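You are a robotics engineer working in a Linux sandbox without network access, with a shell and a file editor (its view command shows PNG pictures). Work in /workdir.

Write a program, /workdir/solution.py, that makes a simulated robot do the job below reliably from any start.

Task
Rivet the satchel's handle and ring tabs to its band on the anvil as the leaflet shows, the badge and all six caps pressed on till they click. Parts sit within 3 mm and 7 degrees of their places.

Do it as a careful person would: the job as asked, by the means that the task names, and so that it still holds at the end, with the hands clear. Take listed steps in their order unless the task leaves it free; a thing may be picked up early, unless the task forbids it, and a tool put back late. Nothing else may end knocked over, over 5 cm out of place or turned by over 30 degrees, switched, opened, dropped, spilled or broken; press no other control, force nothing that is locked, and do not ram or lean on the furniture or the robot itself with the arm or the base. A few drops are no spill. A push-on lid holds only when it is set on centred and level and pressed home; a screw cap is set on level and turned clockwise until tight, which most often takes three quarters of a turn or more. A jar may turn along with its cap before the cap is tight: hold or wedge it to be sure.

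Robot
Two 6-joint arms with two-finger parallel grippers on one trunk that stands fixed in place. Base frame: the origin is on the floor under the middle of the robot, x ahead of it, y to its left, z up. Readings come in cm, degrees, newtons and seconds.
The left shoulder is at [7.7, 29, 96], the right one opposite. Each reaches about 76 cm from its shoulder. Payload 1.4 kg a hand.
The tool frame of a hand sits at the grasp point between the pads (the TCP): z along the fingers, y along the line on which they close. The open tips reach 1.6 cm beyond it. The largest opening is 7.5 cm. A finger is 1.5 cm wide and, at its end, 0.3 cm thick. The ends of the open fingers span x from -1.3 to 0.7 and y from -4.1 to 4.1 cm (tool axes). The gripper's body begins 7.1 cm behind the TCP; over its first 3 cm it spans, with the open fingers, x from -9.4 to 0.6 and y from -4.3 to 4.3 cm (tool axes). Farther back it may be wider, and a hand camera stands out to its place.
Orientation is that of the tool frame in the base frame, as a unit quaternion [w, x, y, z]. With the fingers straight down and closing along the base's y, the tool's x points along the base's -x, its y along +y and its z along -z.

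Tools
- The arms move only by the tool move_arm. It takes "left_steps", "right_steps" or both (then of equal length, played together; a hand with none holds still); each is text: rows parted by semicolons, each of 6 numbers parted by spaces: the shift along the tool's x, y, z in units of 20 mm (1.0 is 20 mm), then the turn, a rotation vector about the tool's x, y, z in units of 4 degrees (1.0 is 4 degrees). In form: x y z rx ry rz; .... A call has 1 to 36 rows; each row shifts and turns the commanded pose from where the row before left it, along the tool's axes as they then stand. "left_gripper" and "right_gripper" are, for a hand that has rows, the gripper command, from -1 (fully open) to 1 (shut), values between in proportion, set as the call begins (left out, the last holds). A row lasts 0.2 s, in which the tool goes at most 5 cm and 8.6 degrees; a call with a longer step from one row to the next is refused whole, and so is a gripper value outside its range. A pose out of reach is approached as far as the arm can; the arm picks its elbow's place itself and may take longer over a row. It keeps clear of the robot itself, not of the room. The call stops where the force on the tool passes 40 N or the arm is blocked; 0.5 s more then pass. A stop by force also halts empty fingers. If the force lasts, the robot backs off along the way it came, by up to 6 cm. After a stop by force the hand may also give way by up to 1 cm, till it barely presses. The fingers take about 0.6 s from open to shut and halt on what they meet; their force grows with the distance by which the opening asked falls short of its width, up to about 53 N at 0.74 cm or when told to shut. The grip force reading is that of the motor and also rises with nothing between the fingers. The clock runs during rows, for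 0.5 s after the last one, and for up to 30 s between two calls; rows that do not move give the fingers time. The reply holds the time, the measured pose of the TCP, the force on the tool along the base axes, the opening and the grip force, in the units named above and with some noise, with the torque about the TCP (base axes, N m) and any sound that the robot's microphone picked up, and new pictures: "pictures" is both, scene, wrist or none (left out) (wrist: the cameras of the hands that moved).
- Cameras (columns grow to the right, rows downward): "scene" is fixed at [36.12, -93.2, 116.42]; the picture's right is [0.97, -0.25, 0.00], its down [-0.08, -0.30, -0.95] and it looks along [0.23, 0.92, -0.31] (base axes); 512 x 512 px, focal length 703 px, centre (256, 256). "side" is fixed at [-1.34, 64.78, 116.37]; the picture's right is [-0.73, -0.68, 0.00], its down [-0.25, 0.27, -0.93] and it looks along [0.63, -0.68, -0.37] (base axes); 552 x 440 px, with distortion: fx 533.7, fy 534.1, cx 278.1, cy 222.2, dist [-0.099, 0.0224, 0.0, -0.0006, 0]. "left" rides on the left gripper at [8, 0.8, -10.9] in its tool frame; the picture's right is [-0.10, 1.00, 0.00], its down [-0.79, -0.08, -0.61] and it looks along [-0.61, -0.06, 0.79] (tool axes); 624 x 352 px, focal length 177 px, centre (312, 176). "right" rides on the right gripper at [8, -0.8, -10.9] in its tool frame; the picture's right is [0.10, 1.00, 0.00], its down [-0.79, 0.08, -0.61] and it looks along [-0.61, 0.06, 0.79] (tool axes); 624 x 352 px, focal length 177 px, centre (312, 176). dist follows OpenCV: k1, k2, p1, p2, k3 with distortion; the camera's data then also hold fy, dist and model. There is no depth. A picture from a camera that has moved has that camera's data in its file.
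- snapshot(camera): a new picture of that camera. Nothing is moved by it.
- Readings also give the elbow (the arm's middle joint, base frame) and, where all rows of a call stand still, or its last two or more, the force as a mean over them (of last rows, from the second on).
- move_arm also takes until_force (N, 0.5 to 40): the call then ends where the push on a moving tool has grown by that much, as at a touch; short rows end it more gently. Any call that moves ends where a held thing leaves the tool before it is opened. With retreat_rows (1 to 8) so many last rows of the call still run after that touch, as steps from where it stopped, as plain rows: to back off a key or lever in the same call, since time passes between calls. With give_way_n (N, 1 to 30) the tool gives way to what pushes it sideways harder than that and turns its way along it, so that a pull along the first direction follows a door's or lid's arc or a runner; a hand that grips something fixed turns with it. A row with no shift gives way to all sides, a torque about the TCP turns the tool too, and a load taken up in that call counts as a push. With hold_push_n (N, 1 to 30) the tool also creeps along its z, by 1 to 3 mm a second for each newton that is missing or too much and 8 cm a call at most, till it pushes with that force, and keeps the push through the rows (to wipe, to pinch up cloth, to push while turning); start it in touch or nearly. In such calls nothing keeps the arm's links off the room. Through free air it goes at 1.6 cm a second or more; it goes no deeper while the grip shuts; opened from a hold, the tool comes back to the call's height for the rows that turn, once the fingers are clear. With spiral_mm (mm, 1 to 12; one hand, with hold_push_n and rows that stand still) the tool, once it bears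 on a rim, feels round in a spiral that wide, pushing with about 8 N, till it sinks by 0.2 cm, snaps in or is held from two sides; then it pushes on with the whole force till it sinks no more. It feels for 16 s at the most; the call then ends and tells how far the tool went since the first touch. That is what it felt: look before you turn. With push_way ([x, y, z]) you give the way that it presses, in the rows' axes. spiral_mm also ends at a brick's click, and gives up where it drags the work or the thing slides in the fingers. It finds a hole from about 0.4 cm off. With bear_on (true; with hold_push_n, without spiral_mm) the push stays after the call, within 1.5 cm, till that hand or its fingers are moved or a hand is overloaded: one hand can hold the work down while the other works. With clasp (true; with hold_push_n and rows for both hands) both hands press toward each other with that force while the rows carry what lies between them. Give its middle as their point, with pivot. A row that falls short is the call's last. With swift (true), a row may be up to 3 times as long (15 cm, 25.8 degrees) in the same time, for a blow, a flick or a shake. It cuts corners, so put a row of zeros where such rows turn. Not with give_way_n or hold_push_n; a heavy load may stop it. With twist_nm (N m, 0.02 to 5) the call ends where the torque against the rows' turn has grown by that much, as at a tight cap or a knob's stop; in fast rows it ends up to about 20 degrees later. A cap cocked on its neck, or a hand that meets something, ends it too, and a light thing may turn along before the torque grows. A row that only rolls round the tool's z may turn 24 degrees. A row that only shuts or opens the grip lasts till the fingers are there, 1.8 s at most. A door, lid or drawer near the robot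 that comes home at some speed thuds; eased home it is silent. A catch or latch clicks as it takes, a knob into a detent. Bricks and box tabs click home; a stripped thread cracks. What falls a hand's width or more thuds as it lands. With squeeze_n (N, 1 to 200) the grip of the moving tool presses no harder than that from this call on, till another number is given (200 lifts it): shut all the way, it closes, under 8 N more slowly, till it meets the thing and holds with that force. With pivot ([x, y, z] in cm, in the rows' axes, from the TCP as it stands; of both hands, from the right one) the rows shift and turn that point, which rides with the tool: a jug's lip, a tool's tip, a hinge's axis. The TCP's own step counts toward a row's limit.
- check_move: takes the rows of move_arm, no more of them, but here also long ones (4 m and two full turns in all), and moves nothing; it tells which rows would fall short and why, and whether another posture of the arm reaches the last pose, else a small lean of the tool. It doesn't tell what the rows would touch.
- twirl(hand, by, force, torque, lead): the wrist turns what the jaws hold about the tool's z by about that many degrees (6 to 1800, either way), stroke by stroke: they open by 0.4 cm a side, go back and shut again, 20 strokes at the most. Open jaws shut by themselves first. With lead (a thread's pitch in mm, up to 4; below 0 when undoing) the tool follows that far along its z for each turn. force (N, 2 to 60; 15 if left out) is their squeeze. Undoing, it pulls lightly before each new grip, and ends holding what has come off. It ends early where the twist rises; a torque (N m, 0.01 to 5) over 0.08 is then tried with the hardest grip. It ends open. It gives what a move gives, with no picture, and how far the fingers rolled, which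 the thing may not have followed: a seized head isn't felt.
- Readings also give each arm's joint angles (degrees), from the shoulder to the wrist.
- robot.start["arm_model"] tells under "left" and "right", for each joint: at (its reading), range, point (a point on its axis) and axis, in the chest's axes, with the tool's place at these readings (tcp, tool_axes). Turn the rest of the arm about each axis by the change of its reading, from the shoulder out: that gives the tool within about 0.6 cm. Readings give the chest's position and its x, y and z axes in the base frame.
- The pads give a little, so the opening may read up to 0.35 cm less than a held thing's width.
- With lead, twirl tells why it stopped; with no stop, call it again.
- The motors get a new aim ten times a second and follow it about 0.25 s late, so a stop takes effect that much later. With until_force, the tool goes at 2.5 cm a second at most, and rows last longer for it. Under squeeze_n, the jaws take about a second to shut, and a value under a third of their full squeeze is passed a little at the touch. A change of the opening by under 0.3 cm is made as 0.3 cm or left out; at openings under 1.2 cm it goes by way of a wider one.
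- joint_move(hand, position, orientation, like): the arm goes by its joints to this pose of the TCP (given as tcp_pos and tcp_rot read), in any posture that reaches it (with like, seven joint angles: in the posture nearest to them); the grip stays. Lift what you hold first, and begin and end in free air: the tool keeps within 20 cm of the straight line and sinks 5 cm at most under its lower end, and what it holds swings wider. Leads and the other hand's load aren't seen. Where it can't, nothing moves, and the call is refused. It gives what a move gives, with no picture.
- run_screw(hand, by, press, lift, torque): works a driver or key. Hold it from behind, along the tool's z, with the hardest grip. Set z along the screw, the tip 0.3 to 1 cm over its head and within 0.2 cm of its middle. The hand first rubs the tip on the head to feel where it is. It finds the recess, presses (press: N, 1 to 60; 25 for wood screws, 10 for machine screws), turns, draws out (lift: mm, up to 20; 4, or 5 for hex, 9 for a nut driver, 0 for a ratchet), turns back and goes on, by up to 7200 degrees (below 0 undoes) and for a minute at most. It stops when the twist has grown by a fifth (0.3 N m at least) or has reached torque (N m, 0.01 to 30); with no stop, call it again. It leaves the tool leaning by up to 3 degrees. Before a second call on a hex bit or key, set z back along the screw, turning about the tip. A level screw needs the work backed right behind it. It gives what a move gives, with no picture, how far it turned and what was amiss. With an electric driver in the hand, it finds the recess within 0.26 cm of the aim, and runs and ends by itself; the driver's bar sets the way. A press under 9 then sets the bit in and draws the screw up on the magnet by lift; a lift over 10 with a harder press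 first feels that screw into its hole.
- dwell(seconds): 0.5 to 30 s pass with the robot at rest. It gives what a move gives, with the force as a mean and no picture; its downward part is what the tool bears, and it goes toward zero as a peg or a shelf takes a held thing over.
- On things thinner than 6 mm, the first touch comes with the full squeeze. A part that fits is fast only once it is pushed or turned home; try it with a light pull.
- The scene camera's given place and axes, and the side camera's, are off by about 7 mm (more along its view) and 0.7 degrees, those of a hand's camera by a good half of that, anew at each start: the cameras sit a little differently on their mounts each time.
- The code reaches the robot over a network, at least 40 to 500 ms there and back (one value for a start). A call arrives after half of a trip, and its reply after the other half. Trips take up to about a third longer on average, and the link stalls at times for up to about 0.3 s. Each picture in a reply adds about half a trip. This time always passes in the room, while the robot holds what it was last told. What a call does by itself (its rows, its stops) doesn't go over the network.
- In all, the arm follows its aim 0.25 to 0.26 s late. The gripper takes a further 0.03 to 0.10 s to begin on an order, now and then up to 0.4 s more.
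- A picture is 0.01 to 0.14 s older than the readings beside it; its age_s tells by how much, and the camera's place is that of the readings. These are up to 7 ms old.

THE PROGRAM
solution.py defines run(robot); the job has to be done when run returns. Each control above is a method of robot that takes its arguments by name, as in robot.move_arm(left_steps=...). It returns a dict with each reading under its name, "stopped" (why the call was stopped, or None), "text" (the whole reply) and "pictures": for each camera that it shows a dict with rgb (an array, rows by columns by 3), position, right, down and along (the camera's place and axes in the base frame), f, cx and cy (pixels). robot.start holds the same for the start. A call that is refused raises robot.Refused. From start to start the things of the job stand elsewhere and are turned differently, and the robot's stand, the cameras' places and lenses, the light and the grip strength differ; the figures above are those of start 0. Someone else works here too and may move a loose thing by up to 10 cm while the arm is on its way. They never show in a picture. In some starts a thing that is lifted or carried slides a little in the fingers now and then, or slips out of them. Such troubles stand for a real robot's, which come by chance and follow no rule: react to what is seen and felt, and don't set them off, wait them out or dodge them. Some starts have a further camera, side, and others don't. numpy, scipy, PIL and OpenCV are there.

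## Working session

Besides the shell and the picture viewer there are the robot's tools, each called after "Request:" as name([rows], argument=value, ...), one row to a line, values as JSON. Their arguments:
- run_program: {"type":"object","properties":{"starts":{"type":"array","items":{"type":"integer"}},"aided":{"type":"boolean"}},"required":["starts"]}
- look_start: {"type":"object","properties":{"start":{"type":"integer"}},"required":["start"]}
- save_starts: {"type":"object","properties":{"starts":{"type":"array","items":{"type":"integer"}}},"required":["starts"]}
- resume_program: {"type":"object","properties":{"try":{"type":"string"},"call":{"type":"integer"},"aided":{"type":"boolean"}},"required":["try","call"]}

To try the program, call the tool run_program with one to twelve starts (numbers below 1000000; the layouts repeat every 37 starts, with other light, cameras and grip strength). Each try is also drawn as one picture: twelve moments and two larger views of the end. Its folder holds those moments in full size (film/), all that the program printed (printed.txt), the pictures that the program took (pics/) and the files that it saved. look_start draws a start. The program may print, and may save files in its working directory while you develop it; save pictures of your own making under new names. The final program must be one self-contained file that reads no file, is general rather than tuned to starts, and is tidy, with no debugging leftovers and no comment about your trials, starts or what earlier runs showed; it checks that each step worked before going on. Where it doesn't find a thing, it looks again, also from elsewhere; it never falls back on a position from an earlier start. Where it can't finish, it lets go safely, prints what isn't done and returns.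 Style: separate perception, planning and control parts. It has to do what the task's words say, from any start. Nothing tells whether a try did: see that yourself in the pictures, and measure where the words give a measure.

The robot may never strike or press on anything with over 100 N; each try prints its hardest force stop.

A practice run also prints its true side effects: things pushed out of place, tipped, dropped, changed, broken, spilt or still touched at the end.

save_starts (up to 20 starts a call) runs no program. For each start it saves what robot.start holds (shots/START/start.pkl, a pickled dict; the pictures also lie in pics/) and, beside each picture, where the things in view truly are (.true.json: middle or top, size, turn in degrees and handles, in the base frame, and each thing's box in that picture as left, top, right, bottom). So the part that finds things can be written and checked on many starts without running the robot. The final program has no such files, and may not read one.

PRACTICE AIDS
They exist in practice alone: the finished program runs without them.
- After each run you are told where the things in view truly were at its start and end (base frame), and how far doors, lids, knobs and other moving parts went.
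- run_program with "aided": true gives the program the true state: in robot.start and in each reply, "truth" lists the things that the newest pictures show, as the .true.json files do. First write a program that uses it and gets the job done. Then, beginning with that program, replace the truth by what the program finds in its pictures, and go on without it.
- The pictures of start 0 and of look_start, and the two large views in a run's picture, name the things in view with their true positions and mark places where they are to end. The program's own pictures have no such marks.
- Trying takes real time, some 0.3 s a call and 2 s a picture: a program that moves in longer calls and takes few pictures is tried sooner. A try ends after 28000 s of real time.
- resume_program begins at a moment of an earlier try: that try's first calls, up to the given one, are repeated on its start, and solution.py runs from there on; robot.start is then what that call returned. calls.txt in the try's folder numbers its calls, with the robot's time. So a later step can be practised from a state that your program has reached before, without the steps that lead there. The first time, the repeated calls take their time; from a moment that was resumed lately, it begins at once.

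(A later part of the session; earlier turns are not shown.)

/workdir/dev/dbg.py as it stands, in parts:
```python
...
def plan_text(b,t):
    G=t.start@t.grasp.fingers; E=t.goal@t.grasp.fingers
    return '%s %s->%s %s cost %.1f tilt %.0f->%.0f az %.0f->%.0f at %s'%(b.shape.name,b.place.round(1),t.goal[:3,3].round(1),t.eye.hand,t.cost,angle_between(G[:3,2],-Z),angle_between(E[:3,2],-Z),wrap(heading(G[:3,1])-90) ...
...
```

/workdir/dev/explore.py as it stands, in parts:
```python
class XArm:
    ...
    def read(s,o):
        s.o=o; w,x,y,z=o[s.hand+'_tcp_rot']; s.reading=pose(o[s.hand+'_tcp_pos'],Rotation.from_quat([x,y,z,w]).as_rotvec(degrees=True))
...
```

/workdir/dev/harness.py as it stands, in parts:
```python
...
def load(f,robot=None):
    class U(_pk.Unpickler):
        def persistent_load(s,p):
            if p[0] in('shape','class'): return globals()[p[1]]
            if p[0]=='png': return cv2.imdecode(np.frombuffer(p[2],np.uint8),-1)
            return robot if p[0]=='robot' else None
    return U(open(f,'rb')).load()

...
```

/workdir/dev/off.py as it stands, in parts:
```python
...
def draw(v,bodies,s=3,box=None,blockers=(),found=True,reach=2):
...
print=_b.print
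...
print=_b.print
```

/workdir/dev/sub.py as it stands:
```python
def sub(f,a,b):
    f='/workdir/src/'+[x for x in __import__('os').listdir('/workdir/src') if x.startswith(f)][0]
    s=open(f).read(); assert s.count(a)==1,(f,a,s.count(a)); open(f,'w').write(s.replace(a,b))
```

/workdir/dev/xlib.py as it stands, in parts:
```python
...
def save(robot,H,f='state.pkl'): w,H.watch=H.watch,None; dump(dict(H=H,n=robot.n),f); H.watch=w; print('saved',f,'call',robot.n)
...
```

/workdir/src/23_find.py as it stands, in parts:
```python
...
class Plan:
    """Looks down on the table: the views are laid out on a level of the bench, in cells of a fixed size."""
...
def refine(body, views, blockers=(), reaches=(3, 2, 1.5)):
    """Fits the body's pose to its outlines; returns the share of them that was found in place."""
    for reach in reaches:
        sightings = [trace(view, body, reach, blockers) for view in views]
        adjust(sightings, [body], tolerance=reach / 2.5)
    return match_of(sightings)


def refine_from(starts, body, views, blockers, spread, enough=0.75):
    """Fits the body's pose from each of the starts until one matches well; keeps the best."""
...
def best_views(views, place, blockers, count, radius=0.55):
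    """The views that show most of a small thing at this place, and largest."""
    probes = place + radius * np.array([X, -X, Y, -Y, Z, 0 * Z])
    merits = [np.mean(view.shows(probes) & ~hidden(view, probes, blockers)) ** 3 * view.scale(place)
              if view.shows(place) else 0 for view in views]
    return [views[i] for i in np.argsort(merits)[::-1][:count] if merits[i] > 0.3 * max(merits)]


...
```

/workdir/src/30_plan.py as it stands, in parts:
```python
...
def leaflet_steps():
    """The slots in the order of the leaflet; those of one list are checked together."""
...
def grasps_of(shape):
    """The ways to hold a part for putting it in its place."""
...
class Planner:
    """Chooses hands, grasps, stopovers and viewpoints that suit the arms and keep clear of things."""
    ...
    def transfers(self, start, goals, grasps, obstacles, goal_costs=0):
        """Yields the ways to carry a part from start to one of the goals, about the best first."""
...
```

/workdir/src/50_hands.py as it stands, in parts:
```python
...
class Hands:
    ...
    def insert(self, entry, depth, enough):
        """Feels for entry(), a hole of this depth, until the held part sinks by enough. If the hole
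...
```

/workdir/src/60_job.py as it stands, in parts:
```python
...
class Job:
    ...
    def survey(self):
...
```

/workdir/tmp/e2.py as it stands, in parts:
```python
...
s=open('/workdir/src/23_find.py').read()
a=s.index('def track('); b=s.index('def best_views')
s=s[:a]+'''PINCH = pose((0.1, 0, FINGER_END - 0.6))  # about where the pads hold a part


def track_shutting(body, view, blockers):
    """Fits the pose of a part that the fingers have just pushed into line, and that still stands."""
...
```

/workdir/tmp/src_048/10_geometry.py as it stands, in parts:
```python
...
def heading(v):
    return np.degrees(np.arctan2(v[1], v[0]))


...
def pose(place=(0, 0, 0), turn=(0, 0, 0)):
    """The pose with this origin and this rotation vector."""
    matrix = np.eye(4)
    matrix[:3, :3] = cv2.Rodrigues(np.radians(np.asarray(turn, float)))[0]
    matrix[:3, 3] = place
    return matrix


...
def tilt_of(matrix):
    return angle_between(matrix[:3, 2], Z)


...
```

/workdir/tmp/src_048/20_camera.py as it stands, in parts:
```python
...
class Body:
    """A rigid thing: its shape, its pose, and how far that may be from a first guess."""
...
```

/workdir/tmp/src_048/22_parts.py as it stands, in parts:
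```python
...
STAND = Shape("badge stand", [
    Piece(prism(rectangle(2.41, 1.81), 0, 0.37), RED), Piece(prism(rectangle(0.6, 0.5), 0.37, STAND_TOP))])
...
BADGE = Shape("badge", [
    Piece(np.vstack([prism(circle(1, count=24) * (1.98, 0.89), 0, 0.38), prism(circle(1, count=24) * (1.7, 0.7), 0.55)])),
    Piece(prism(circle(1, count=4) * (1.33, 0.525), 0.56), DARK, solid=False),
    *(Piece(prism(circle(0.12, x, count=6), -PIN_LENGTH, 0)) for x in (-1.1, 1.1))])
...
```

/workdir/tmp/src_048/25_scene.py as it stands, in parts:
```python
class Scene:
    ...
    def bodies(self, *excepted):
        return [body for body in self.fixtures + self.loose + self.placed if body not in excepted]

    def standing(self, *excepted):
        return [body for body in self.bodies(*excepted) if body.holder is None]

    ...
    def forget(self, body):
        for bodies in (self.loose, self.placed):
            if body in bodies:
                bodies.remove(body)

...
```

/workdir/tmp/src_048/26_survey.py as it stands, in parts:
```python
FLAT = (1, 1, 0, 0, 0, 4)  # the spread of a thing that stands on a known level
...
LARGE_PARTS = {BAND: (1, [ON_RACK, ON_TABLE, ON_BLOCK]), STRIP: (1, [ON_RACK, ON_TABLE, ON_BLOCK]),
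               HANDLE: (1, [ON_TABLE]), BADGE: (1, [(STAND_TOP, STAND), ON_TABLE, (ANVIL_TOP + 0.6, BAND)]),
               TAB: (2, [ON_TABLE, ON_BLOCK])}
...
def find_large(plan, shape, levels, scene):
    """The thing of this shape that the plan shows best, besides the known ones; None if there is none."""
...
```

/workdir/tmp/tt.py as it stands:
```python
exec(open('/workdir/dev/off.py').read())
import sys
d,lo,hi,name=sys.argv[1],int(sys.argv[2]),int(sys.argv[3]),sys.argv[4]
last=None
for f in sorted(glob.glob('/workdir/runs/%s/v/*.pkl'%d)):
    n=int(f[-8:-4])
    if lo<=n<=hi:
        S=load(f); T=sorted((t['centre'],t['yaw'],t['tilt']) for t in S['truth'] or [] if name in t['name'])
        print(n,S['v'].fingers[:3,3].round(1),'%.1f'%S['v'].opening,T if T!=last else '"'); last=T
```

```bash
cd /workdir && grep -H "of 3.92" runs/0[34]*/dev.txt | cut -c1-120; echo; grep -H "PLAN badge" runs/04[3-9]*/dev.txt | cut -c1-190 | awk '!s[$1]++'; cat tmp/plan3.py; cat dev/off.py
```

```text
runs/036_start5/dev.txt: shut w 3.83 of 3.92 []
runs/036_start5/dev.txt: shut w 3.83 of 3.92 []
runs/036_start5/dev.txt: shut w 3.85 of 3.92 []
runs/036_start5/dev.txt: shut w 3.83 of 3.92 []
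runs/036_start5/dev.txt: shut w 3.83 of 3.92 []
runs/040_start0/dev.txt: shut w 0.00 of 3.92 []
runs/040_start5/dev.txt: shut w 3.83 of 3.92 []
runs/040_start5/dev.txt: shut w 0.07 of 3.92 []
runs/042_start5/dev.txt: shut w 3.83 of 3.92 []
runs/042_start5/dev.txt: shut w 3.83 of 3.92 []
runs/042_start5/dev.txt: shut w 1.30 of 3.92 []
runs/045_start10/dev.txt: shut w 0.00 of 3.92 []
runs/046_start48/dev.txt: shut w 3.83 of 3.92 []
runs/049_start79/dev.txt: shut w 0.00 of 3.92 ['stopped in row 3 (left hand): the held thing left the tool; the commande

runs/045_start10/dev.txt:PLAN badge at 0.0 cm from  badge [ 35.8 -13.1  75.4]->[42.6 -6.  77.2] right cost 2.4 tilt 5->5 az 98->90 at [0.3 0.  0.1]
runs/045_start13/dev.txt:PLAN badge at 0.0 cm from  badge [33.5 -9.1 75.4]->[42.4  4.5 77.2] left cost 2.5 tilt 15->15 az -69->-90 at [-0.3  0.   0.3]
runs/045_start3/dev.txt:PLAN badge at 0.0 cm from  badge [36.   1.1 75.4]->[46.5  9.1 77.2] left cost 2.4 tilt 5->5 az -90->-90 at [-0.3  0.   0.1]
runs/045_start6/dev.txt:PLAN badge at 0.0 cm from  badge [29.4 16.9 75.4]->[42.3 14.  77.2] left cost 2.5 tilt 0->0 az -62->-90 at [-0.3  0.   0.1]
runs/045_start9/dev.txt:PLAN badge at 0.0 cm from  badge [38.4 10.5 75.4]->[47.   9.3 77.2] left cost 2.4 tilt 10->10 az 64->-90 at [0.3 0.  0.2]
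runs/046_start37/dev.txt:PLAN badge at 0.0 cm from  badge [39.3  2.3 75.4]->[52.  -1.7 77.2] right cost 3.9 tilt 35->35 az 56->90 at [0.3 0.  0.5]
runs/046_start39/dev.txt:PLAN badge at 0.0 cm from  badge [30.9  8.6 75.4]->[46.4  8.8 77.2] left cost 2.4 tilt 5->5 az -121->-90 at [-0.3  0.   0.1]
runs/046_start45/dev.txt:PLAN badge at 0.0 cm from  badge [31.2 11.9 75.4]->[41.7 14.5 77.2] left cost 2.4 tilt 5->5 az -57->-90 at [-0.3  0.   0.1]
runs/046_start48/dev.txt:PLAN badge at 0.0 cm from  badge [40.4 -0.8 75.4]->[46.8  4.6 77.2] left cost 2.6 tilt 15->15 az -95->-90 at [-0.3  0.   0.3]
runs/046_start62/dev.txt:PLAN badge at 0.0 cm from  badge [48.4 -2.4 75.4]->[57.6 -3.3 77.2] right cost 3.5 tilt 35->35 az 39->45 at [0.3 0.  0.5]
runs/046_start65/dev.txt:PLAN badge at 0.0 cm from  badge [ 43.4 -10.7  75.4]->[52.2 -1.3 77.2] right cost 3.7 tilt 35->35 az 91->90 at [0.3 0.  0.5]
runs/047_start81/dev.txt:PLAN badge at 0.0 cm from  badge [46.   5.6 75.4]->[51.9  8.7 77.2] left cost 1.0 tilt 10->10 az 70->90 at [-0.2  0.   0.4]
runs/047_start82/dev.txt:PLAN badge at 0.0 cm from  badge [31.2 11.6 75.4]->[41.5 14.5 77.2] left cost 0.6 tilt 5->5 az -57->-89 at [-0.2  0.   0.3]
runs/048_start51/dev.txt:PLAN badge at 0.0 cm from  badge [44.9 14.3 75.4]->[52.   9.  77.2] left cost 0.8 tilt 25->25 az -80->-90 at [-0.5  0.   0.6]
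runs/048_start54/dev.txt:PLAN badge at 0.0 cm from  badge [36.9  3.1 75.4]->[47.4  9.  77.2] left cost 0.1 tilt 10->10 az -77->-90 at [-0.4  0.   0.4]
runs/048_start55/dev.txt:PLAN badge at 0.0 cm from  badge [36.5 -9.6 75.4]->[42.2  3.2 77.2] left cost 0.3 tilt 20->20 az -94->-91 at [-0.5  0.   0.5]
runs/048_start56/dev.txt:PLAN badge at 0.0 cm from  badge [27.1 -3.8 75.4]->[42.4 -1.  77.2] right cost 0.1 tilt 10->10 az 85->90 at [0.4 0.  0.4]
runs/048_start57/dev.txt:PLAN badge at 0.0 cm from  badge [33.8  5.  75.4]->[47.1 14.4 77.2] left cost 0.0 tilt 5->5 az -89->-90 at [-0.2  0.   0.3]
runs/048_start59/dev.txt:PLAN badge at 0.0 cm from  badge [40.5  1.4 75.4]->[47.3 -1.3 77.2] right cost 0.5 tilt 25->25 az 87->90 at [0.5 0.  0.6]
runs/049_start119/dev.txt:PLAN badge at 0.0 cm from  badge [31.2 11.7 75.4]->[41.6 14.5 77.2] left cost 0.0 tilt 5->5 az -57->-90 at [-0.2  0.   0.3]
runs/049_start123/dev.txt:PLAN badge at 0.0 cm from  badge [29.7  7.9 75.4]->[47.   9.1 77.2] left cost 0.0 tilt 10->10 az -93->-90 at [-0.4  0.   0.4]
runs/049_start136/dev.txt:PLAN badge at 0.0 cm from  badge [48.5 -2.3 75.4]->[57.7 -3.2 77.2] right cost 1.1 tilt 35->35 az 38->45 at [0.5 0.  0.7]
runs/049_start76/dev.txt:PLAN badge at 0.0 cm from  badge [31.   8.6 75.4]->[46.4  8.9 77.2] left cost 0.0 tilt 5->5 az -120->-90 at [-0.2  0.   0.3]
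runs/049_start79/dev.txt:PLAN badge at 0.0 cm from  badge [47.2 -1.  75.4]->[57.2  3.8 77.2] left cost 4.2 tilt 35->35 az 9->0 at [ 0.  -0.5  0.7]
runs/049_start85/dev.txt:PLAN badge at 0.0 cm from  badge [40.5 -0.8 75.4]->[46.9  4.5 77.2] left cost 0.2 tilt 15->15 az -96->-90 at [-0.5  0.   0.5]
exec(open('/workdir/dev/off.py').read())
import sys,time
from multiprocessing import Pool
Body.sunk=-np.inf
def one(d):
    S=load(d+'/survey.pkl'); sc=S['sc']; eyes=list({v.eye:0 for v in S['V']}); P=Planner(sc,eyes); slots=[s for st in leaflet_steps() for s in st]; o=[]
    t0=time.time()
    for b in sc.loose:
        goals=[g for s in slots if s.shape is b.shape for g in s.goals(sc)]
        if tilt_of(b.pose)>35: t=next(P.rightings(b,5),None); k='R'
        else:
            t=next(P.deliveries(b,goals),None); k='D'
            if t is None or t.cost-t.crowding>9:
                c=t and round(t.cost); t=next(P.stopovers(b,goals),None); k='D%s S'%c
        if t is None or t.cost>9 or 'S' in k: o.append('%s(%.0f,%.0f) %s%s'%(b.shape.name,*b.place[:2],k,t and round(t.cost)))
    B=Body(BADGE,sc.on_anvil(0,0.59)); W=[Body(s.shape,s.goals(sc)[0]) for s in slots[:8]]
    t=next(P.transfers(B.pose,[B.pose],pushes_on(BADGE),sc.fixtures+W)); o.append('push %.1f tilt %.0f'%(t.cost,angle_between((B.pose@t.grasp.fingers)[:3,2],-Z)))
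    return d.split('_')[1]+': '+'; '.join(o)+' %.0fs'%(time.time()-t0)
with Pool(2) as p:
    for l in p.imap(one,[d for a in sys.argv[1:] for d in sorted(glob.glob('/workdir/runs/'+a)) if glob.glob(d+'/survey.pkl')]): print(l)
import sys; sys.path.insert(0,'/workdir/dev')
from util import *
for f in sorted(glob.glob('/workdir/src/*.py')): exec(compile(open(f).read(),f,'exec'))
def getviews(run):
    L=loadlog(run); st=L[0][2]; eyes={h:Eye(h,st) for h in('left','right')}
    V=[View(eyes[h],o) for n,k,o in L[1:] for h in o.get('pictures',{}) if h in eyes]
    return L,eyes,V
def truth(k):
    T={}
    for f in glob.glob('/workdir/shots/%d/pics/*.true.json'%(k%37)):
        for t in json.load(open(f))['things']: T[(t['name'],tuple(t['centre']))]=t
    return list(T.values())
def rect(v,T,ea,eb,res,ch=None):
    A,B=np.meshgrid(np.arange(ea[0],ea[1],res)+res/2,np.arange(eb[1],eb[0],-res)-res/2)
    uv=v.project(apply(T,np.dstack([A,B,0*A])))
    return sample(v.raw if ch is None else channel(v.raw/v.white,ch),uv,cv2.INTER_CUBIC),sample(v.clear,uv,cv2.INTER_NEAREST)
S9=[0,1,2,3,4,5,8,14,17,22,28,35]
def draw(v,bodies,s=3,box=None,blockers=(),found=True,reach=2):
    im=zoom(v.raw,s).copy(); U=[]
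    for b in bodies:
        for look,P,uv,n in outline_samples(v,b,blockers):
            U.append(uv)
            for p in uv: cv2.circle(im,tuple(((p+.5)*s-.5).round().astype(int)),0 if s<6 else 1,(255,0,0),-1)
    if box is not None:
        if np.isscalar(box):
            c=np.vstack(U).mean(0) if U else v.project(outer_frame(v,bodies[0])[:3,3]); c=np.clip(c,box,[624-box,352-box]); box=(c[0]-box,c[1]-box,c[0]+box,c[1]+box)
        x0,y0,x1,y1=[int(a)*s for a in box]; im=im[y0:y1,x0:x1]
    return im
def calib(V):
    eyes=list({v.eye:0 for v in V})
    marks,S=calibrate_on_spots(V); A=Body(ANVIL,Plan(V,.25,(22,-36),(72,42)).search(*PATTERNS[ANVIL])[0][1],(1,1,.0,0,0,2))
    for r in (4,3): adjust([trace(v,A,r) for v in V],[A],tolerance=r/2)
    for r in (3,2,1.5,1.5):
        T=[trace(v,A,r,noise=1) for v in V]; adjust(S+T,[A]+marks,V,eyes,tolerance=r/3)
    return A,marks,S,T
def facing(v,o,ext,res,ch=None):
    d=unit(o-v.camera[:3,3]); a=unit(np.cross(d,Z)); b=np.cross(a,d)
    return rect(v,frame(o,a,b,-d),(-ext,ext),(-ext,ext),res,ch)[0]
def nearest(V,p,k):
    return sorted([v for v in V if v.shows(p+np.array([[1,1,0],[-1,-1,0],[1,-1,1],[-1,1,1]])*.7).all()],key=lambda v:-v.scale(p))[:k]
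def loadC(k):
    C=pickle.load(open('/workdir/tmp/C.pkl','rb'))[k]; L,eyes,V=getviews('/workdir/runs/010_start%d'%k)
    for h in eyes: eyes[h].errors=C['errors'][h]; eyes[h].grip=C['grip'][h]
    for v,s in zip(V,C['slack']): v.slack=s; v.update()
    return eyes,V,Body(ANVIL,C['anvil'],(1,1,0,0,0,2))
def tr(k,name): return [t for t in truth(k) if name in t['name']]
def blend(V,F,ea,eb,res,power=6,top=None):
    A,B=np.meshgrid(np.arange(ea[0],ea[1],res)+res/2,np.arange(eb[1],eb[0],-res)-res/2); P=apply(F,np.dstack([A,B,0*A])); tot=wt=0
    for v in V:
        uv=v.project(P); d=v.camera[:3,3]-P; w=sample(cv2.erode(v.clear,np.ones((5,5))),uv,cv2.INTER_NEAREST)*(v.scale(P)/10*np.clip(unit(d)@F[:3,2],0,1))**power*(((P-v.camera[:3,3])@v.camera[:3,2])>2)
        tot=tot+w[...,None]*sample(v.raw,uv,cv2.INTER_CUBIC)/v.white; wt=wt+w
    return tot/np.maximum(wt,1e-12)[...,None]
def ticks(im,ea,eb,res):
    im=np.ascontiguousarray(im)
    for a in range(int(np.ceil(ea[0])),int(ea[1])+1):
        x=int((a-ea[0])/res); cv2.line(im,(x,0),(x,6 if a%5 else 14),(255,255,0))
    for b in range(int(np.ceil(eb[0])),int(eb[1])+1):
        y=int((eb[1]-b)/res); cv2.line(im,(0,y),(6 if b else 14,y),(255,255,0))
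    return im
SHAPES={s.name:s for s in (ANVIL,STRIP,BAND,RACK,HANDLE,TAB,BADGE,STAND,POST,CAP,BLOCK)}
def loadB(k):
    eyes,V,A=loadC(k); C=pickle.load(open('/workdir/tmp/C.pkl','rb'))[k]
    return eyes,V,[Body(SHAPES[n],p,s) for n,p,s in C['bodies']]
def infront(v,b,sc=5): return b.shape.radius>5 or (v.shows(b.place) and v.scale(b.place)>sc and (b.place-v.camera[:3,3])@v.camera[:3,2]>3)
exec(open('/workdir/dev/harness.py').read())
print=_b.print
exec(open('/workdir/dev/dbg.py').read())
print=_b.print
```

```bash
cd /workdir && cat > tmp/plan4.py <<'E'
exec(open('/workdir/dev/off.py').read())
import sys,time
Body.sunk=-np.inf
seen={}
for d in sorted(glob.glob('/workdir/runs/04[0-9]_start*'),reverse=True):
    k=int(d.split('start')[1])%37
    if k not in seen and glob.glob(d+'/survey.pkl'): seen[k]=d
for k in sorted(seen):
    d=seen[k]
    try: S=load(d+'/survey.pkl')
    except Exception as e: print(k,'x',e); continue
    sc=S['sc']; eyes=list({v.eye:0 for v in S['V']}); P=Planner(sc,eyes); slots=[s for st in leaflet_steps() for s in st]
    b=next((b for b in sc.loose if b.shape is BADGE),None)
    if b is None: print(k,'no badge'); continue
    goals=slots[8].goals(sc); o=[]
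    for w in (1.76,3.92):
        t=next(P.transfers(b.pose,goals,[g for g in grasps_of(BADGE) if g.width==w],sc.standing(b)),None)
        o.append(t and plan_text(b,t))
    print(k,d.split('/')[-1],o[0],'||',o[1] and o[1][o[1].index('cost')-6:])
E
python3 tmp/plan4.py 2>&1 | cut -c1-230
```

```text
0 046_start37 badge [39.3  2.3 75.4]->[52.  -1.7 77.2] right cost 1.5 tilt 40->40 az 56->90 at [0.4 0.  0.7] || right cost 3.7 tilt 30->30 az -34->-0 at [ 0.  -0.5  0.6]
1 042_start1 badge [34.1  6.5 75.7]->[41.8  9.  77.2] left cost 0.0 tilt 5->5 az -78->-90 at [-0.2  0.   0.3] ||  left cost 3.0 tilt 5->5 az 12->0 at [ 0.  -0.2  0.3]
2 049_start76 badge [31.   8.6 75.4]->[46.4  8.9 77.2] left cost 0.0 tilt 5->5 az -120->-90 at [-0.2  0.   0.3] ||  left cost 3.0 tilt 10->10 az -30->-0 at [ 0.  -0.4  0.4]
3 045_start3 badge [36.   1.1 75.4]->[46.5  9.1 77.2] left cost 0.0 tilt 5->5 az -90->-90 at [-0.2  0.   0.3] ||  left cost 3.0 tilt 10->10 az 0->0 at [ 0.  -0.4  0.4]
4 042_start4 badge [ 39.7 -10.9  75.4]->[47.3 -6.1 77.2] right cost 0.2 tilt 15->15 az 98->90 at [0.5 0.  0.5] || right cost 3.1 tilt 15->15 az 8->-0 at [ 0.  -0.5  0.5]
5 049_start79 badge [47.2 -1.  75.4]->[57.2  3.8 77.2] left cost 5.2 tilt 45->45 az -81->-90 at [-0.4  0.   0.8] ||  left cost 4.2 tilt 35->35 az 9->0 at [ 0.  -0.5  0.7]
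6 045_start6 badge [29.4 16.9 75.4]->[42.3 14.  77.2] left cost 0.1 tilt 5->5 az -62->-90 at [ 0.1 -0.   0.3] ||  left cost 3.2 tilt 5->5 az 28->-0 at [-0.   0.1  0.3]
7 047_start81 badge [46.   5.6 75.4]->[51.9  8.7 77.2] left cost 0.4 tilt 10->10 az 70->90 at [-0.2  0.   0.4] ||  left cost 3.3 tilt 20->20 az -20->-0 at [ 0.  -0.5  0.5]
8 049_start119 badge [31.2 11.7 75.4]->[41.6 14.5 77.2] left cost 0.0 tilt 5->5 az -57->-90 at [-0.2  0.   0.3] ||  left cost 3.0 tilt 5->5 az 33->0 at [ 0.  -0.2  0.3]
9 045_start9 badge [38.4 10.5 75.4]->[47.   9.3 77.2] left cost 0.0 tilt 10->10 az -116->-90 at [-0.4  0.   0.4] ||  left cost 3.0 tilt 10->10 az -26->0 at [ 0.  -0.4  0.4]
10 045_start10 badge [ 35.8 -13.1  75.4]->[42.6 -6.  77.2] right cost 0.0 tilt 5->5 az 98->90 at [0.2 0.  0.3] || right cost 3.0 tilt 5->5 az 8->-0 at [ 0.  -0.2  0.3]
11 049_start85 badge [40.5 -0.8 75.4]->[46.9  4.5 77.2] left cost 0.2 tilt 15->15 az -96->-90 at [-0.5  0.   0.5] ||  left cost 3.1 tilt 15->15 az -6->0 at [ 0.  -0.5  0.5]
12 049_start123 badge [29.6  7.8 75.4]->[47.   9.1 77.2] left cost 0.0 tilt 10->10 az -93->-90 at [-0.4  0.   0.4] ||  left cost 3.6 tilt 5->5 az -3->0 at [ 0.  -0.2  0.3]
13 045_start13 badge [33.5 -9.1 75.4]->[42.4  4.5 77.2] left cost 0.1 tilt 15->15 az -69->-90 at [-0.5  0.   0.5] ||  left cost 3.0 tilt 5->5 az -159->0 at [0.  0.2 0.3]
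14 048_start51 badge [44.9 14.3 75.4]->[52.   9.  77.2] left cost 0.8 tilt 25->25 az -80->-90 at [-0.5  0.   0.6] ||  left cost 3.3 tilt 20->20 az 10->-0 at [ 0.  -0.5  0.5]
15 045_start15 badge [37.5 -4.  75.4]->[46.6  9.  77.2] left cost 0.0 tilt 10->10 az -69->-90 at [-0.4  0.   0.4] ||  left cost 3.0 tilt 5->5 az 21->-0 at [ 0.  -0.2  0.3]
16 042_start16 badge [29.2  1.9 75.5]->[36.8  3.6 77.2] left cost 0.0 tilt 5->5 az -79->-90 at [-0.2  0.   0.3] ||  left cost 3.0 tilt 0->0 az 11->-0 at [ 0.  -0.1  0.3]
17 048_start54 badge [36.9  3.1 75.4]->[47.4  9.  77.2] left cost 0.1 tilt 10->10 az -77->-90 at [-0.4  0.   0.4] ||  left cost 3.1 tilt 10->10 az 13->0 at [ 0.  -0.4  0.4]
18 048_start55 badge [36.5 -9.6 75.4]->[42.2  3.2 77.2] left cost 0.3 tilt 20->20 az -94->-91 at [-0.5  0.   0.5] || right cost 3.2 tilt 15->15 az -4->-1 at [ 0.  -0.5  0.5]
19 048_start56 badge [27.1 -3.8 75.4]->[42.4 -1.  77.2] right cost 0.1 tilt 10->10 az 85->90 at [0.4 0.  0.4] || right cost 4.9 tilt 5->5 az -5->-0 at [ 0.  -0.2  0.3]
20 048_start57 badge [33.8  5.  75.4]->[47.1 14.4 77.2] left cost 0.0 tilt 5->5 az -89->-90 at [-0.2  0.   0.3] ||  left cost 3.0 tilt 10->10 az 1->0 at [ 0.  -0.4  0.4]
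21 042_start21 None || None
22 048_start59 badge [40.5  1.4 75.4]->[47.3 -1.3 77.2] right cost 0.5 tilt 25->25 az 87->90 at [0.5 0.  0.6] || right cost 3.3 tilt 20->20 az -3->-0 at [ 0.  -0.5  0.5]
25 049_start136 badge [48.5 -2.3 75.4]->[57.7 -3.2 77.2] right cost 1.1 tilt 35->35 az 38->45 at [0.5 0.  0.7] ||  left cost 4.9 tilt 40->40 az -52->-45 at [ 0.  -0.4  0.7]
28 046_start65 badge [ 43.4 -10.7  75.4]->[52.2 -1.3 77.2] right cost 1.3 tilt 35->35 az 91->90 at [0.5 0.  0.7] || right cost 3.7 tilt 30->30 az 1->-0 at [ 0.  -0.5  0.6]
31 046_start68 badge [47.   5.5 75.4]->[56.6  9.2 77.2] left cost 3.0 tilt 45->45 az -87->-90 at [-0.4  0.   0.8] ||  left cost 3.7 tilt 30->30 az 3->-0 at [ 0.  -0.5  0.6]
```

```bash
cd /workdir && grep -n "STOCK\|ANVIL" runs/042_start21/dev.txt | head -4 | cut -c1-600; grep -n "cand badge" runs/049_start79/dev.txt | sed -n 1,30p | cut -c1-200; ls runs/049_start79/v | awk -F. '$1>440 && $1<620' | tr '\n' ' '; python3 tmp/tt.py 049_start79 430 620 "oval badge" | head
```

```text
11:ANVIL [46.99 -6.51 74.  ] 89.6 call 58 cpu 70 mem ['152720', '149148']
12:STOCK band(40.9,18.9,76.0) strip(39.2,25.4,76.0) handle(47.4,-5.0,74.0) badge(36.4,-14.4,75.5) ring tab(29.7,-16.6,74.2) ring tab(64.9,-3.1,73.9) cap(38.7,-26.7,75.2) cap(52.8,-16.1,74.1) cap(34.8,6.4,74.0) cap(67.2,-11.5,74.0) post(38.2,-37.2,75.3) cap(28.1,-22.0,74.0) cap(64.4,-20.7,74.0) post(35.6,-21.0,74.1) post(29.2,-27.8,74.0) post(30.0,-8.7,74.0) post(41.6,-15.9,74.0)
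56:ANVIL [46.99 -6.51 74.  ] 89.6 call 142 cpu 382 mem ['201460', '189944']
57:STOCK handle(47.4,-5.0,74.0) badge(36.3,-14.4,75.5) ring tab(29.7,-16.6,74.2) ring tab(64.8,-3.3,73.9) cap(38.7,-26.7,75.2) cap(52.8,-16.1,74.1) cap(34.8,6.4,74.0) cap(67.2,-11.5,74.0) cap(28.1,-22.0,74.0) cap(64.4,-20.7,74.0) post(35.6,-21.0,74.1) post(29.2,-27.8,74.0) post(30.0,-8.7,74.0) post(41.6,-15.9,74.0) strip(39.2,25.4,76.0) post(27.5,-12.2,74.1) post(38.2,-37.2,75.2)
6:  cand badge 1.4 [(array([47., -1.]), 1.71)]
285:  cand badge 1.4 [(array([44., -1.]), 0.52)]
286:  cand badge 0 [(array([45., -1.]), 1.16), (array([67., -1.]), 0.93)]
287:  cand badge 3.2 [(array([45.,  2.]), 0.4), (array([46., -6.]), 0.48), (array([44., -1.]), 0.41)]
288:  cand badge 1.4 [(array([45., -0.]), 0.59)]
289:  cand badge 0 [(array([45., -2.]), 1.13)]
290:  cand badge 3.2 [(array([45.,  1.]), 0.53), (array([46., -6.]), 0.4)]
291:  cand badge 1.4 [(array([45., -0.]), 0.62)]
292:  cand badge 0 [(array([45., -2.]), 0.99)]
293:  cand badge 3.2 [(array([45.,  1.]), 0.5)]
294:  cand badge 1.4 [(array([45., -0.]), 0.62)]
295:  cand badge 0 [(array([45., -2.]), 0.96)]
296:  cand badge 3.2 [(array([45.,  1.]), 0.47)]
297:  cand badge 1.4 [(array([45., -0.]), 0.62)]
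298:  cand badge 0 [(array([45., -2.]), 0.96)]
299:  cand badge 3.2 [(array([45.,  1.]), 0.47)]
300:  cand badge 1.4 [(array([45., -0.]), 0.62)]
301:  cand badge 0 [(array([45., -2.]), 0.96)]
302:  cand badge 3.2 [(array([45.,  1.]), 0.47), (array([55., 11.]), 0.45)]
303:  cand badge 1.4 [(array([45., -0.]), 0.62)]
304:  cand badge 0 [(array([45., -2.]), 0.96)]
305:  cand badge 3.2 [(array([45.,  1.]), 0.47), (array([55., 11.]), 0.43)]
306:  cand badge 1.4 [(array([45., -0.]), 0.62)]
307:  cand badge 0 [(array([45., -2.]), 0.96)]
308:  cand badge 3.2 [(array([45.,  1.]), 0.47), (array([55., 11.]), 0.44)]
309:  cand badge 1.4 [(array([45., -0.]), 0.62)]
310:  cand badge 0 [(array([45., -2.]), 0.96)]
311:  cand badge 3.2 [(array([45.,  1.]), 0.47), (array([56., 11.]), 0.46)]
312:  cand badge 1.4 [(array([45., -0.]), 0.63)]
313:  cand badge 0 [(array([45., -2.]), 1.09)]
0441.pkl 0445.pkl 0447.pkl 0450.pkl 0452.pkl 0454.pkl 0457.pkl 0459.pkl 0461.pkl 0463.pkl 0466.pkl 0468.pkl 0470.pkl 0472.pkl 0474.pkl 0476.pkl 0479.pkl 0481.pkl 0483.pkl 0485.pkl 0487.pkl 0489.pkl 0492.pkl 0494.pkl 0496.pkl 0499.pkl 0501.pkl 0503.pkl 0527.pkl 0530.pkl 0533.pkl 0536.pkl 0538.pkl 0540.pkl 0543.pkl 0545.pkl 0547.pkl 0549.pkl 0551.pkl 0553.pkl 0555.pkl 0557.pkl 0559.pkl 0561.pkl 0563.pkl 0565.pkl 0567.pkl 0569.pkl 0571.pkl 0574.pkl 0576.pkl 0578.pkl 0580.pkl 0582.pkl 0584.pkl 0609.pkl 0612.pkl 0615.pkl 0618.pkl 432 [59.9 11.  81.8] 5.1 []
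434 [58.8 14.4 81.7] 5.1 "
436 [46.9 -1.1 80.9] 5.4 "
438 [46.7 -1.  78.5] 5.4 "
441 [46.8 -0.9 77.3] 0.0 "
445 [50.6 -0.3 79.5] 5.0 "
447 [48.2 -4.5 79.2] 5.0 "
450 [46.4  2.5 79.5] 5.0 "
452 [48.5 -5.2 79.4] 5.0 "
454 [45.1 -0.5 79.5] 5.0 "
```

```bash
cd /workdir && cat src/10_geometry.py | sed -n 1,110p; grep -n "class Body" -A42 src/20_camera.py
```

```text
"""Rivets a satchel's handle and ring tabs to its band on the anvil.

The file has four parts: geometry, perception, planning and control; the job at the end ties
them together. Lengths are in cm, angles in degrees, and poses are 4 x 4 matrices.
"""
import collections
import contextlib
import functools
import heapq
import itertools

import cv2
import numpy as np
from scipy.linalg import block_diag
from scipy.spatial import ConvexHull
from scipy.spatial.transform import Rotation


class Trouble(Exception):
    """A step did not work, but may when it is tried again."""


# =============================================================================================
# Geometry
# =============================================================================================

X, Y, Z = np.eye(3)


def norm(v):
    return np.linalg.norm(v, axis=-1)


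def dot(a, b):
    return np.sum(a * b, -1)


def unit(v):
    return v / np.maximum(norm(v), 1e-12)[..., None]


def wrap(angle, period=360.0):
    return (angle + period / 2) % period - period / 2


def heading(v):
    return np.degrees(np.arctan2(v[1], v[0]))


def angle_between(a, b):
    return np.degrees(np.arctan2(norm(np.cross(a, b)), np.dot(a, b)))


def pose(place=(0, 0, 0), turn=(0, 0, 0)):
    """The pose with this origin and this rotation vector."""
    matrix = np.eye(4)
    matrix[:3, :3] = cv2.Rodrigues(np.radians(np.asarray(turn, float)))[0]
    matrix[:3, 3] = place
    return matrix


def frame(place, x, y, z):
    matrix = np.eye(4)
    matrix[:3] = np.column_stack([x, y, z, place])
    return matrix


def inverse(matrix):
    result = np.eye(4)
    result[:3, :3] = matrix[:3, :3].T
    result[:3, 3] = -matrix[:3, 3] @ matrix[:3, :3]
    return result


def apply(matrix, points):
    return np.asarray(points) @ matrix[:3, :3].T + matrix[:3, 3]


def turn_of(matrix):
    return Rotation.from_matrix(matrix[..., :3, :3]).as_rotvec(degrees=True)


def tilt_of(matrix):
    return angle_between(matrix[:3, 2], Z)


def shifted(matrix, shift):
    return pose(shift) @ matrix


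def nudged(matrix, twist):
    """The pose shifted by twist[:3] and turned about its own origin by twist[3:], in outer axes."""
    result = pose(turn=twist[3:]) @ matrix
    result[:3, 3] = matrix[:3, 3] + twist[:3]
    return result


def twist_between(start, end):
    """The twist that nudges start to end."""
    return np.r_[end[:3, 3] - start[:3, 3], turn_of(end @ inverse(start))]


def levelled(matrix, like):
    """The pose with the height and the tilt of another."""
    return nudged(like, twist_between(like, matrix) * [1, 1, 0, 0, 0, 1])


def pointing(place, yaw, tilt=0.0, lean=0.0):
    """A tool pose with the fingers down, tilted towards the heading yaw and leaning sideways."""
    return pose(place, yaw * Z) @ pose(turn=-lean * X) @ pose(turn=(180 - tilt) * Y)
190:class Body:
191-    """A rigid thing: its shape, its pose, and how far that may be from a first guess."""
192-
193-    def __init__(self, shape, guess, spread=(0,) * 6):
194-        self.shape = shape
195-        self.pose = guess.copy()
196-        self.holder = None  # the eye of the hand that holds it; the pose is then in the tool frame
197-        self.berth = None  # where it last stood as a loose part
198-        self.sunk = -np.inf  # the level in its own frame under which a recess hides it
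199-        self.certainty = np.inf  # how well a post or cap matched, until it has been looked at closely
200-        self.expect(spread)
201-
202-    def expect(self, spread, about=None):
203-        """Takes the pose as the guess; the spread is along and round the axes of this frame, if one is given."""
204-        about = pose(self.place) if about is None else about
205-        lever = np.radians(np.cross(about[:3, 3] - self.place, np.eye(3)))
206-        moves = np.kron(np.eye(2), about[:3, :3].T) @ np.block([[np.eye(3), lever], [np.zeros((3, 3)), np.eye(3)]])
207-        self.guess, self.weights = self.pose.copy(), moves.T @ np.diag(np.maximum(spread, 1e-4) ** -2.0) @ moves
208-
209-    @property
210-    def place(self):
211-        return self.pose[:3, 3]
212-
213-    @property
214-    def middle(self):
215-        return apply(self.pose, self.shape.middle)
216-
217-    @property
218-    def top(self):
219-        return apply(self.pose, self.shape.outermost)[:, 2].max()
220-
221-
222-class Sighting:
223-    """Where points of a body were found in a view, each measured along one picture direction;
224-    the noise of those that were not found is infinite."""
225-
226-    def __init__(self, view, body, points, directions, pixels, noise):
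227-        self.view, self.body, self.points, self.directions = view, body, points, directions
228-        self.offsets = np.sum(directions * pixels, 1)
229-        self.noise = np.broadcast_to(noise, len(points))
230-
231-    def linearise(self):
232-        """The misfit in pixels and its slopes by nudges of the camera and of the body."""
```

```bash
cd /workdir && cp -r src tmp/src_049 && cat > tmp/ed1.py <<'E'
import sys; sys.path.insert(0,'/workdir/dev')
from sub import sub
# fallen badge
sub('26','''                body = Body(shape, guess, FLAT)
                merits[body] = score + refine(body, plan.views, scene.bodies(), (4, 3, 2))
''','''                body = Body(shape, guess, FLAT)
                if shape is BADGE and holder is not STAND:  # it leans on its pins, perhaps on top of something
                    starts = [guess @ pose(rise * Z, roll * X) for rise in (0.28, 0.75) for roll in (19, -19, 0)]
                    merits[body] = score + refine_from(starts, body, best_views(plan.views, body.middle, [], 6),
                                                       scene.bodies(), (1, 1, 0.3, 8, 8, 4))
                else:
                    merits[body] = score + refine(body, plan.views, scene.bodies(), (4, 3, 2))
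''')
sub('26','BADGE: (0.16, 0.2, 12)','BADGE: (0.27, 0.15, 8)')
sub('30','((-90, 90), 3.92, 3))','((-90, 90), 3.92, 15))')
E
python3 tmp/ed1.py; cat > tmp/b1.py <<'E'
exec(open('/workdir/dev/off.py').read())
import sys
run=sys.argv[1]; ns=sys.argv[2:]
S=[load('/workdir/runs/%s/v/%04d.pkl'%(run,int(n))) for n in ns]
V=[s['v'] for s in S]; sc=S[-1]['sc']
for v in V:
    v.__dict__.pop('channels',None)
print([t for t in S[0]['truth'] or [] if 'badge' in t['name']])
for b in list(sc.loose):
    if b.shape is BADGE: sc.forget(b)
for k in (3,len(V)):
    plan=Plan(V[:k],sc.bench,[sc.anvil,*sc.placed])
    b=find_large(plan,BADGE,LARGE_PARTS[BADGE][1],sc)
    print(k,b and (b.place,tilt_of(b.pose),heading(b.pose[:3,0])))
if b:
    from PIL import Image
    Image.fromarray(np.hstack([(np.clip(draw(v,[b],5,40),0,255)).astype(np.uint8) for v in V[:4]])).save('/workdir/tmp/a.png')
E
python3 tmp/b1.py 049_start79 445 447 450 452 454 457; cat tmp/z3.py
```

```text
[]
  cand badge 1.4 [(array([44., -1.]), 0.62)]
  cand badge 0 [(array([45., -1.]), 1.8)]
3 (array([44.92, -1.31, 74.58]), np.float64(25.22590863591518), np.float64(65.35602030617416))
  cand badge 1.4 [(array([45., -0.]), 0.59)]
  cand badge 0 [(array([45., -1.]), 1.81)]
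6 (array([44.92, -1.32, 74.58]), np.float64(25.776103286474957), np.float64(65.59185958792007))
exec(open('/workdir/dev/off.py').read())
ims=[]
for n in map(int,sys.argv[2:]):
    S=load('/workdir/runs/%s/v/%04d.pkl'%(sys.argv[1],n)); v=S['v']; sc=S['sc']; s=2
    im=zoom(v.raw,s).copy()
    for b in [S['held']] if S['held'] else []:
        for look,P,uv,nn in outline_samples(v,b,sc.bodies()):
            for p in uv: cv2.circle(im,tuple(((p+.5)*s-.5).round().astype(int)),0,(255,0,0),-1)
    ims.append(label(im[:,400:860],n))
out(tile(ims,3))
```

```bash
cd /workdir && sed -i 's/^    from PIL.*//; s/^    Image.fromarray.*/    out(tile([draw(v,[b],5,40) for v in V[:6]],3))/' tmp/b1.py && python3 tmp/b1.py 049_start79 445 447 450 452 454 457 | tail -1
```

```text
6 (array([44.92, -1.32, 74.58]), np.float64(25.776103286474957), np.float64(65.59185958792007))
```

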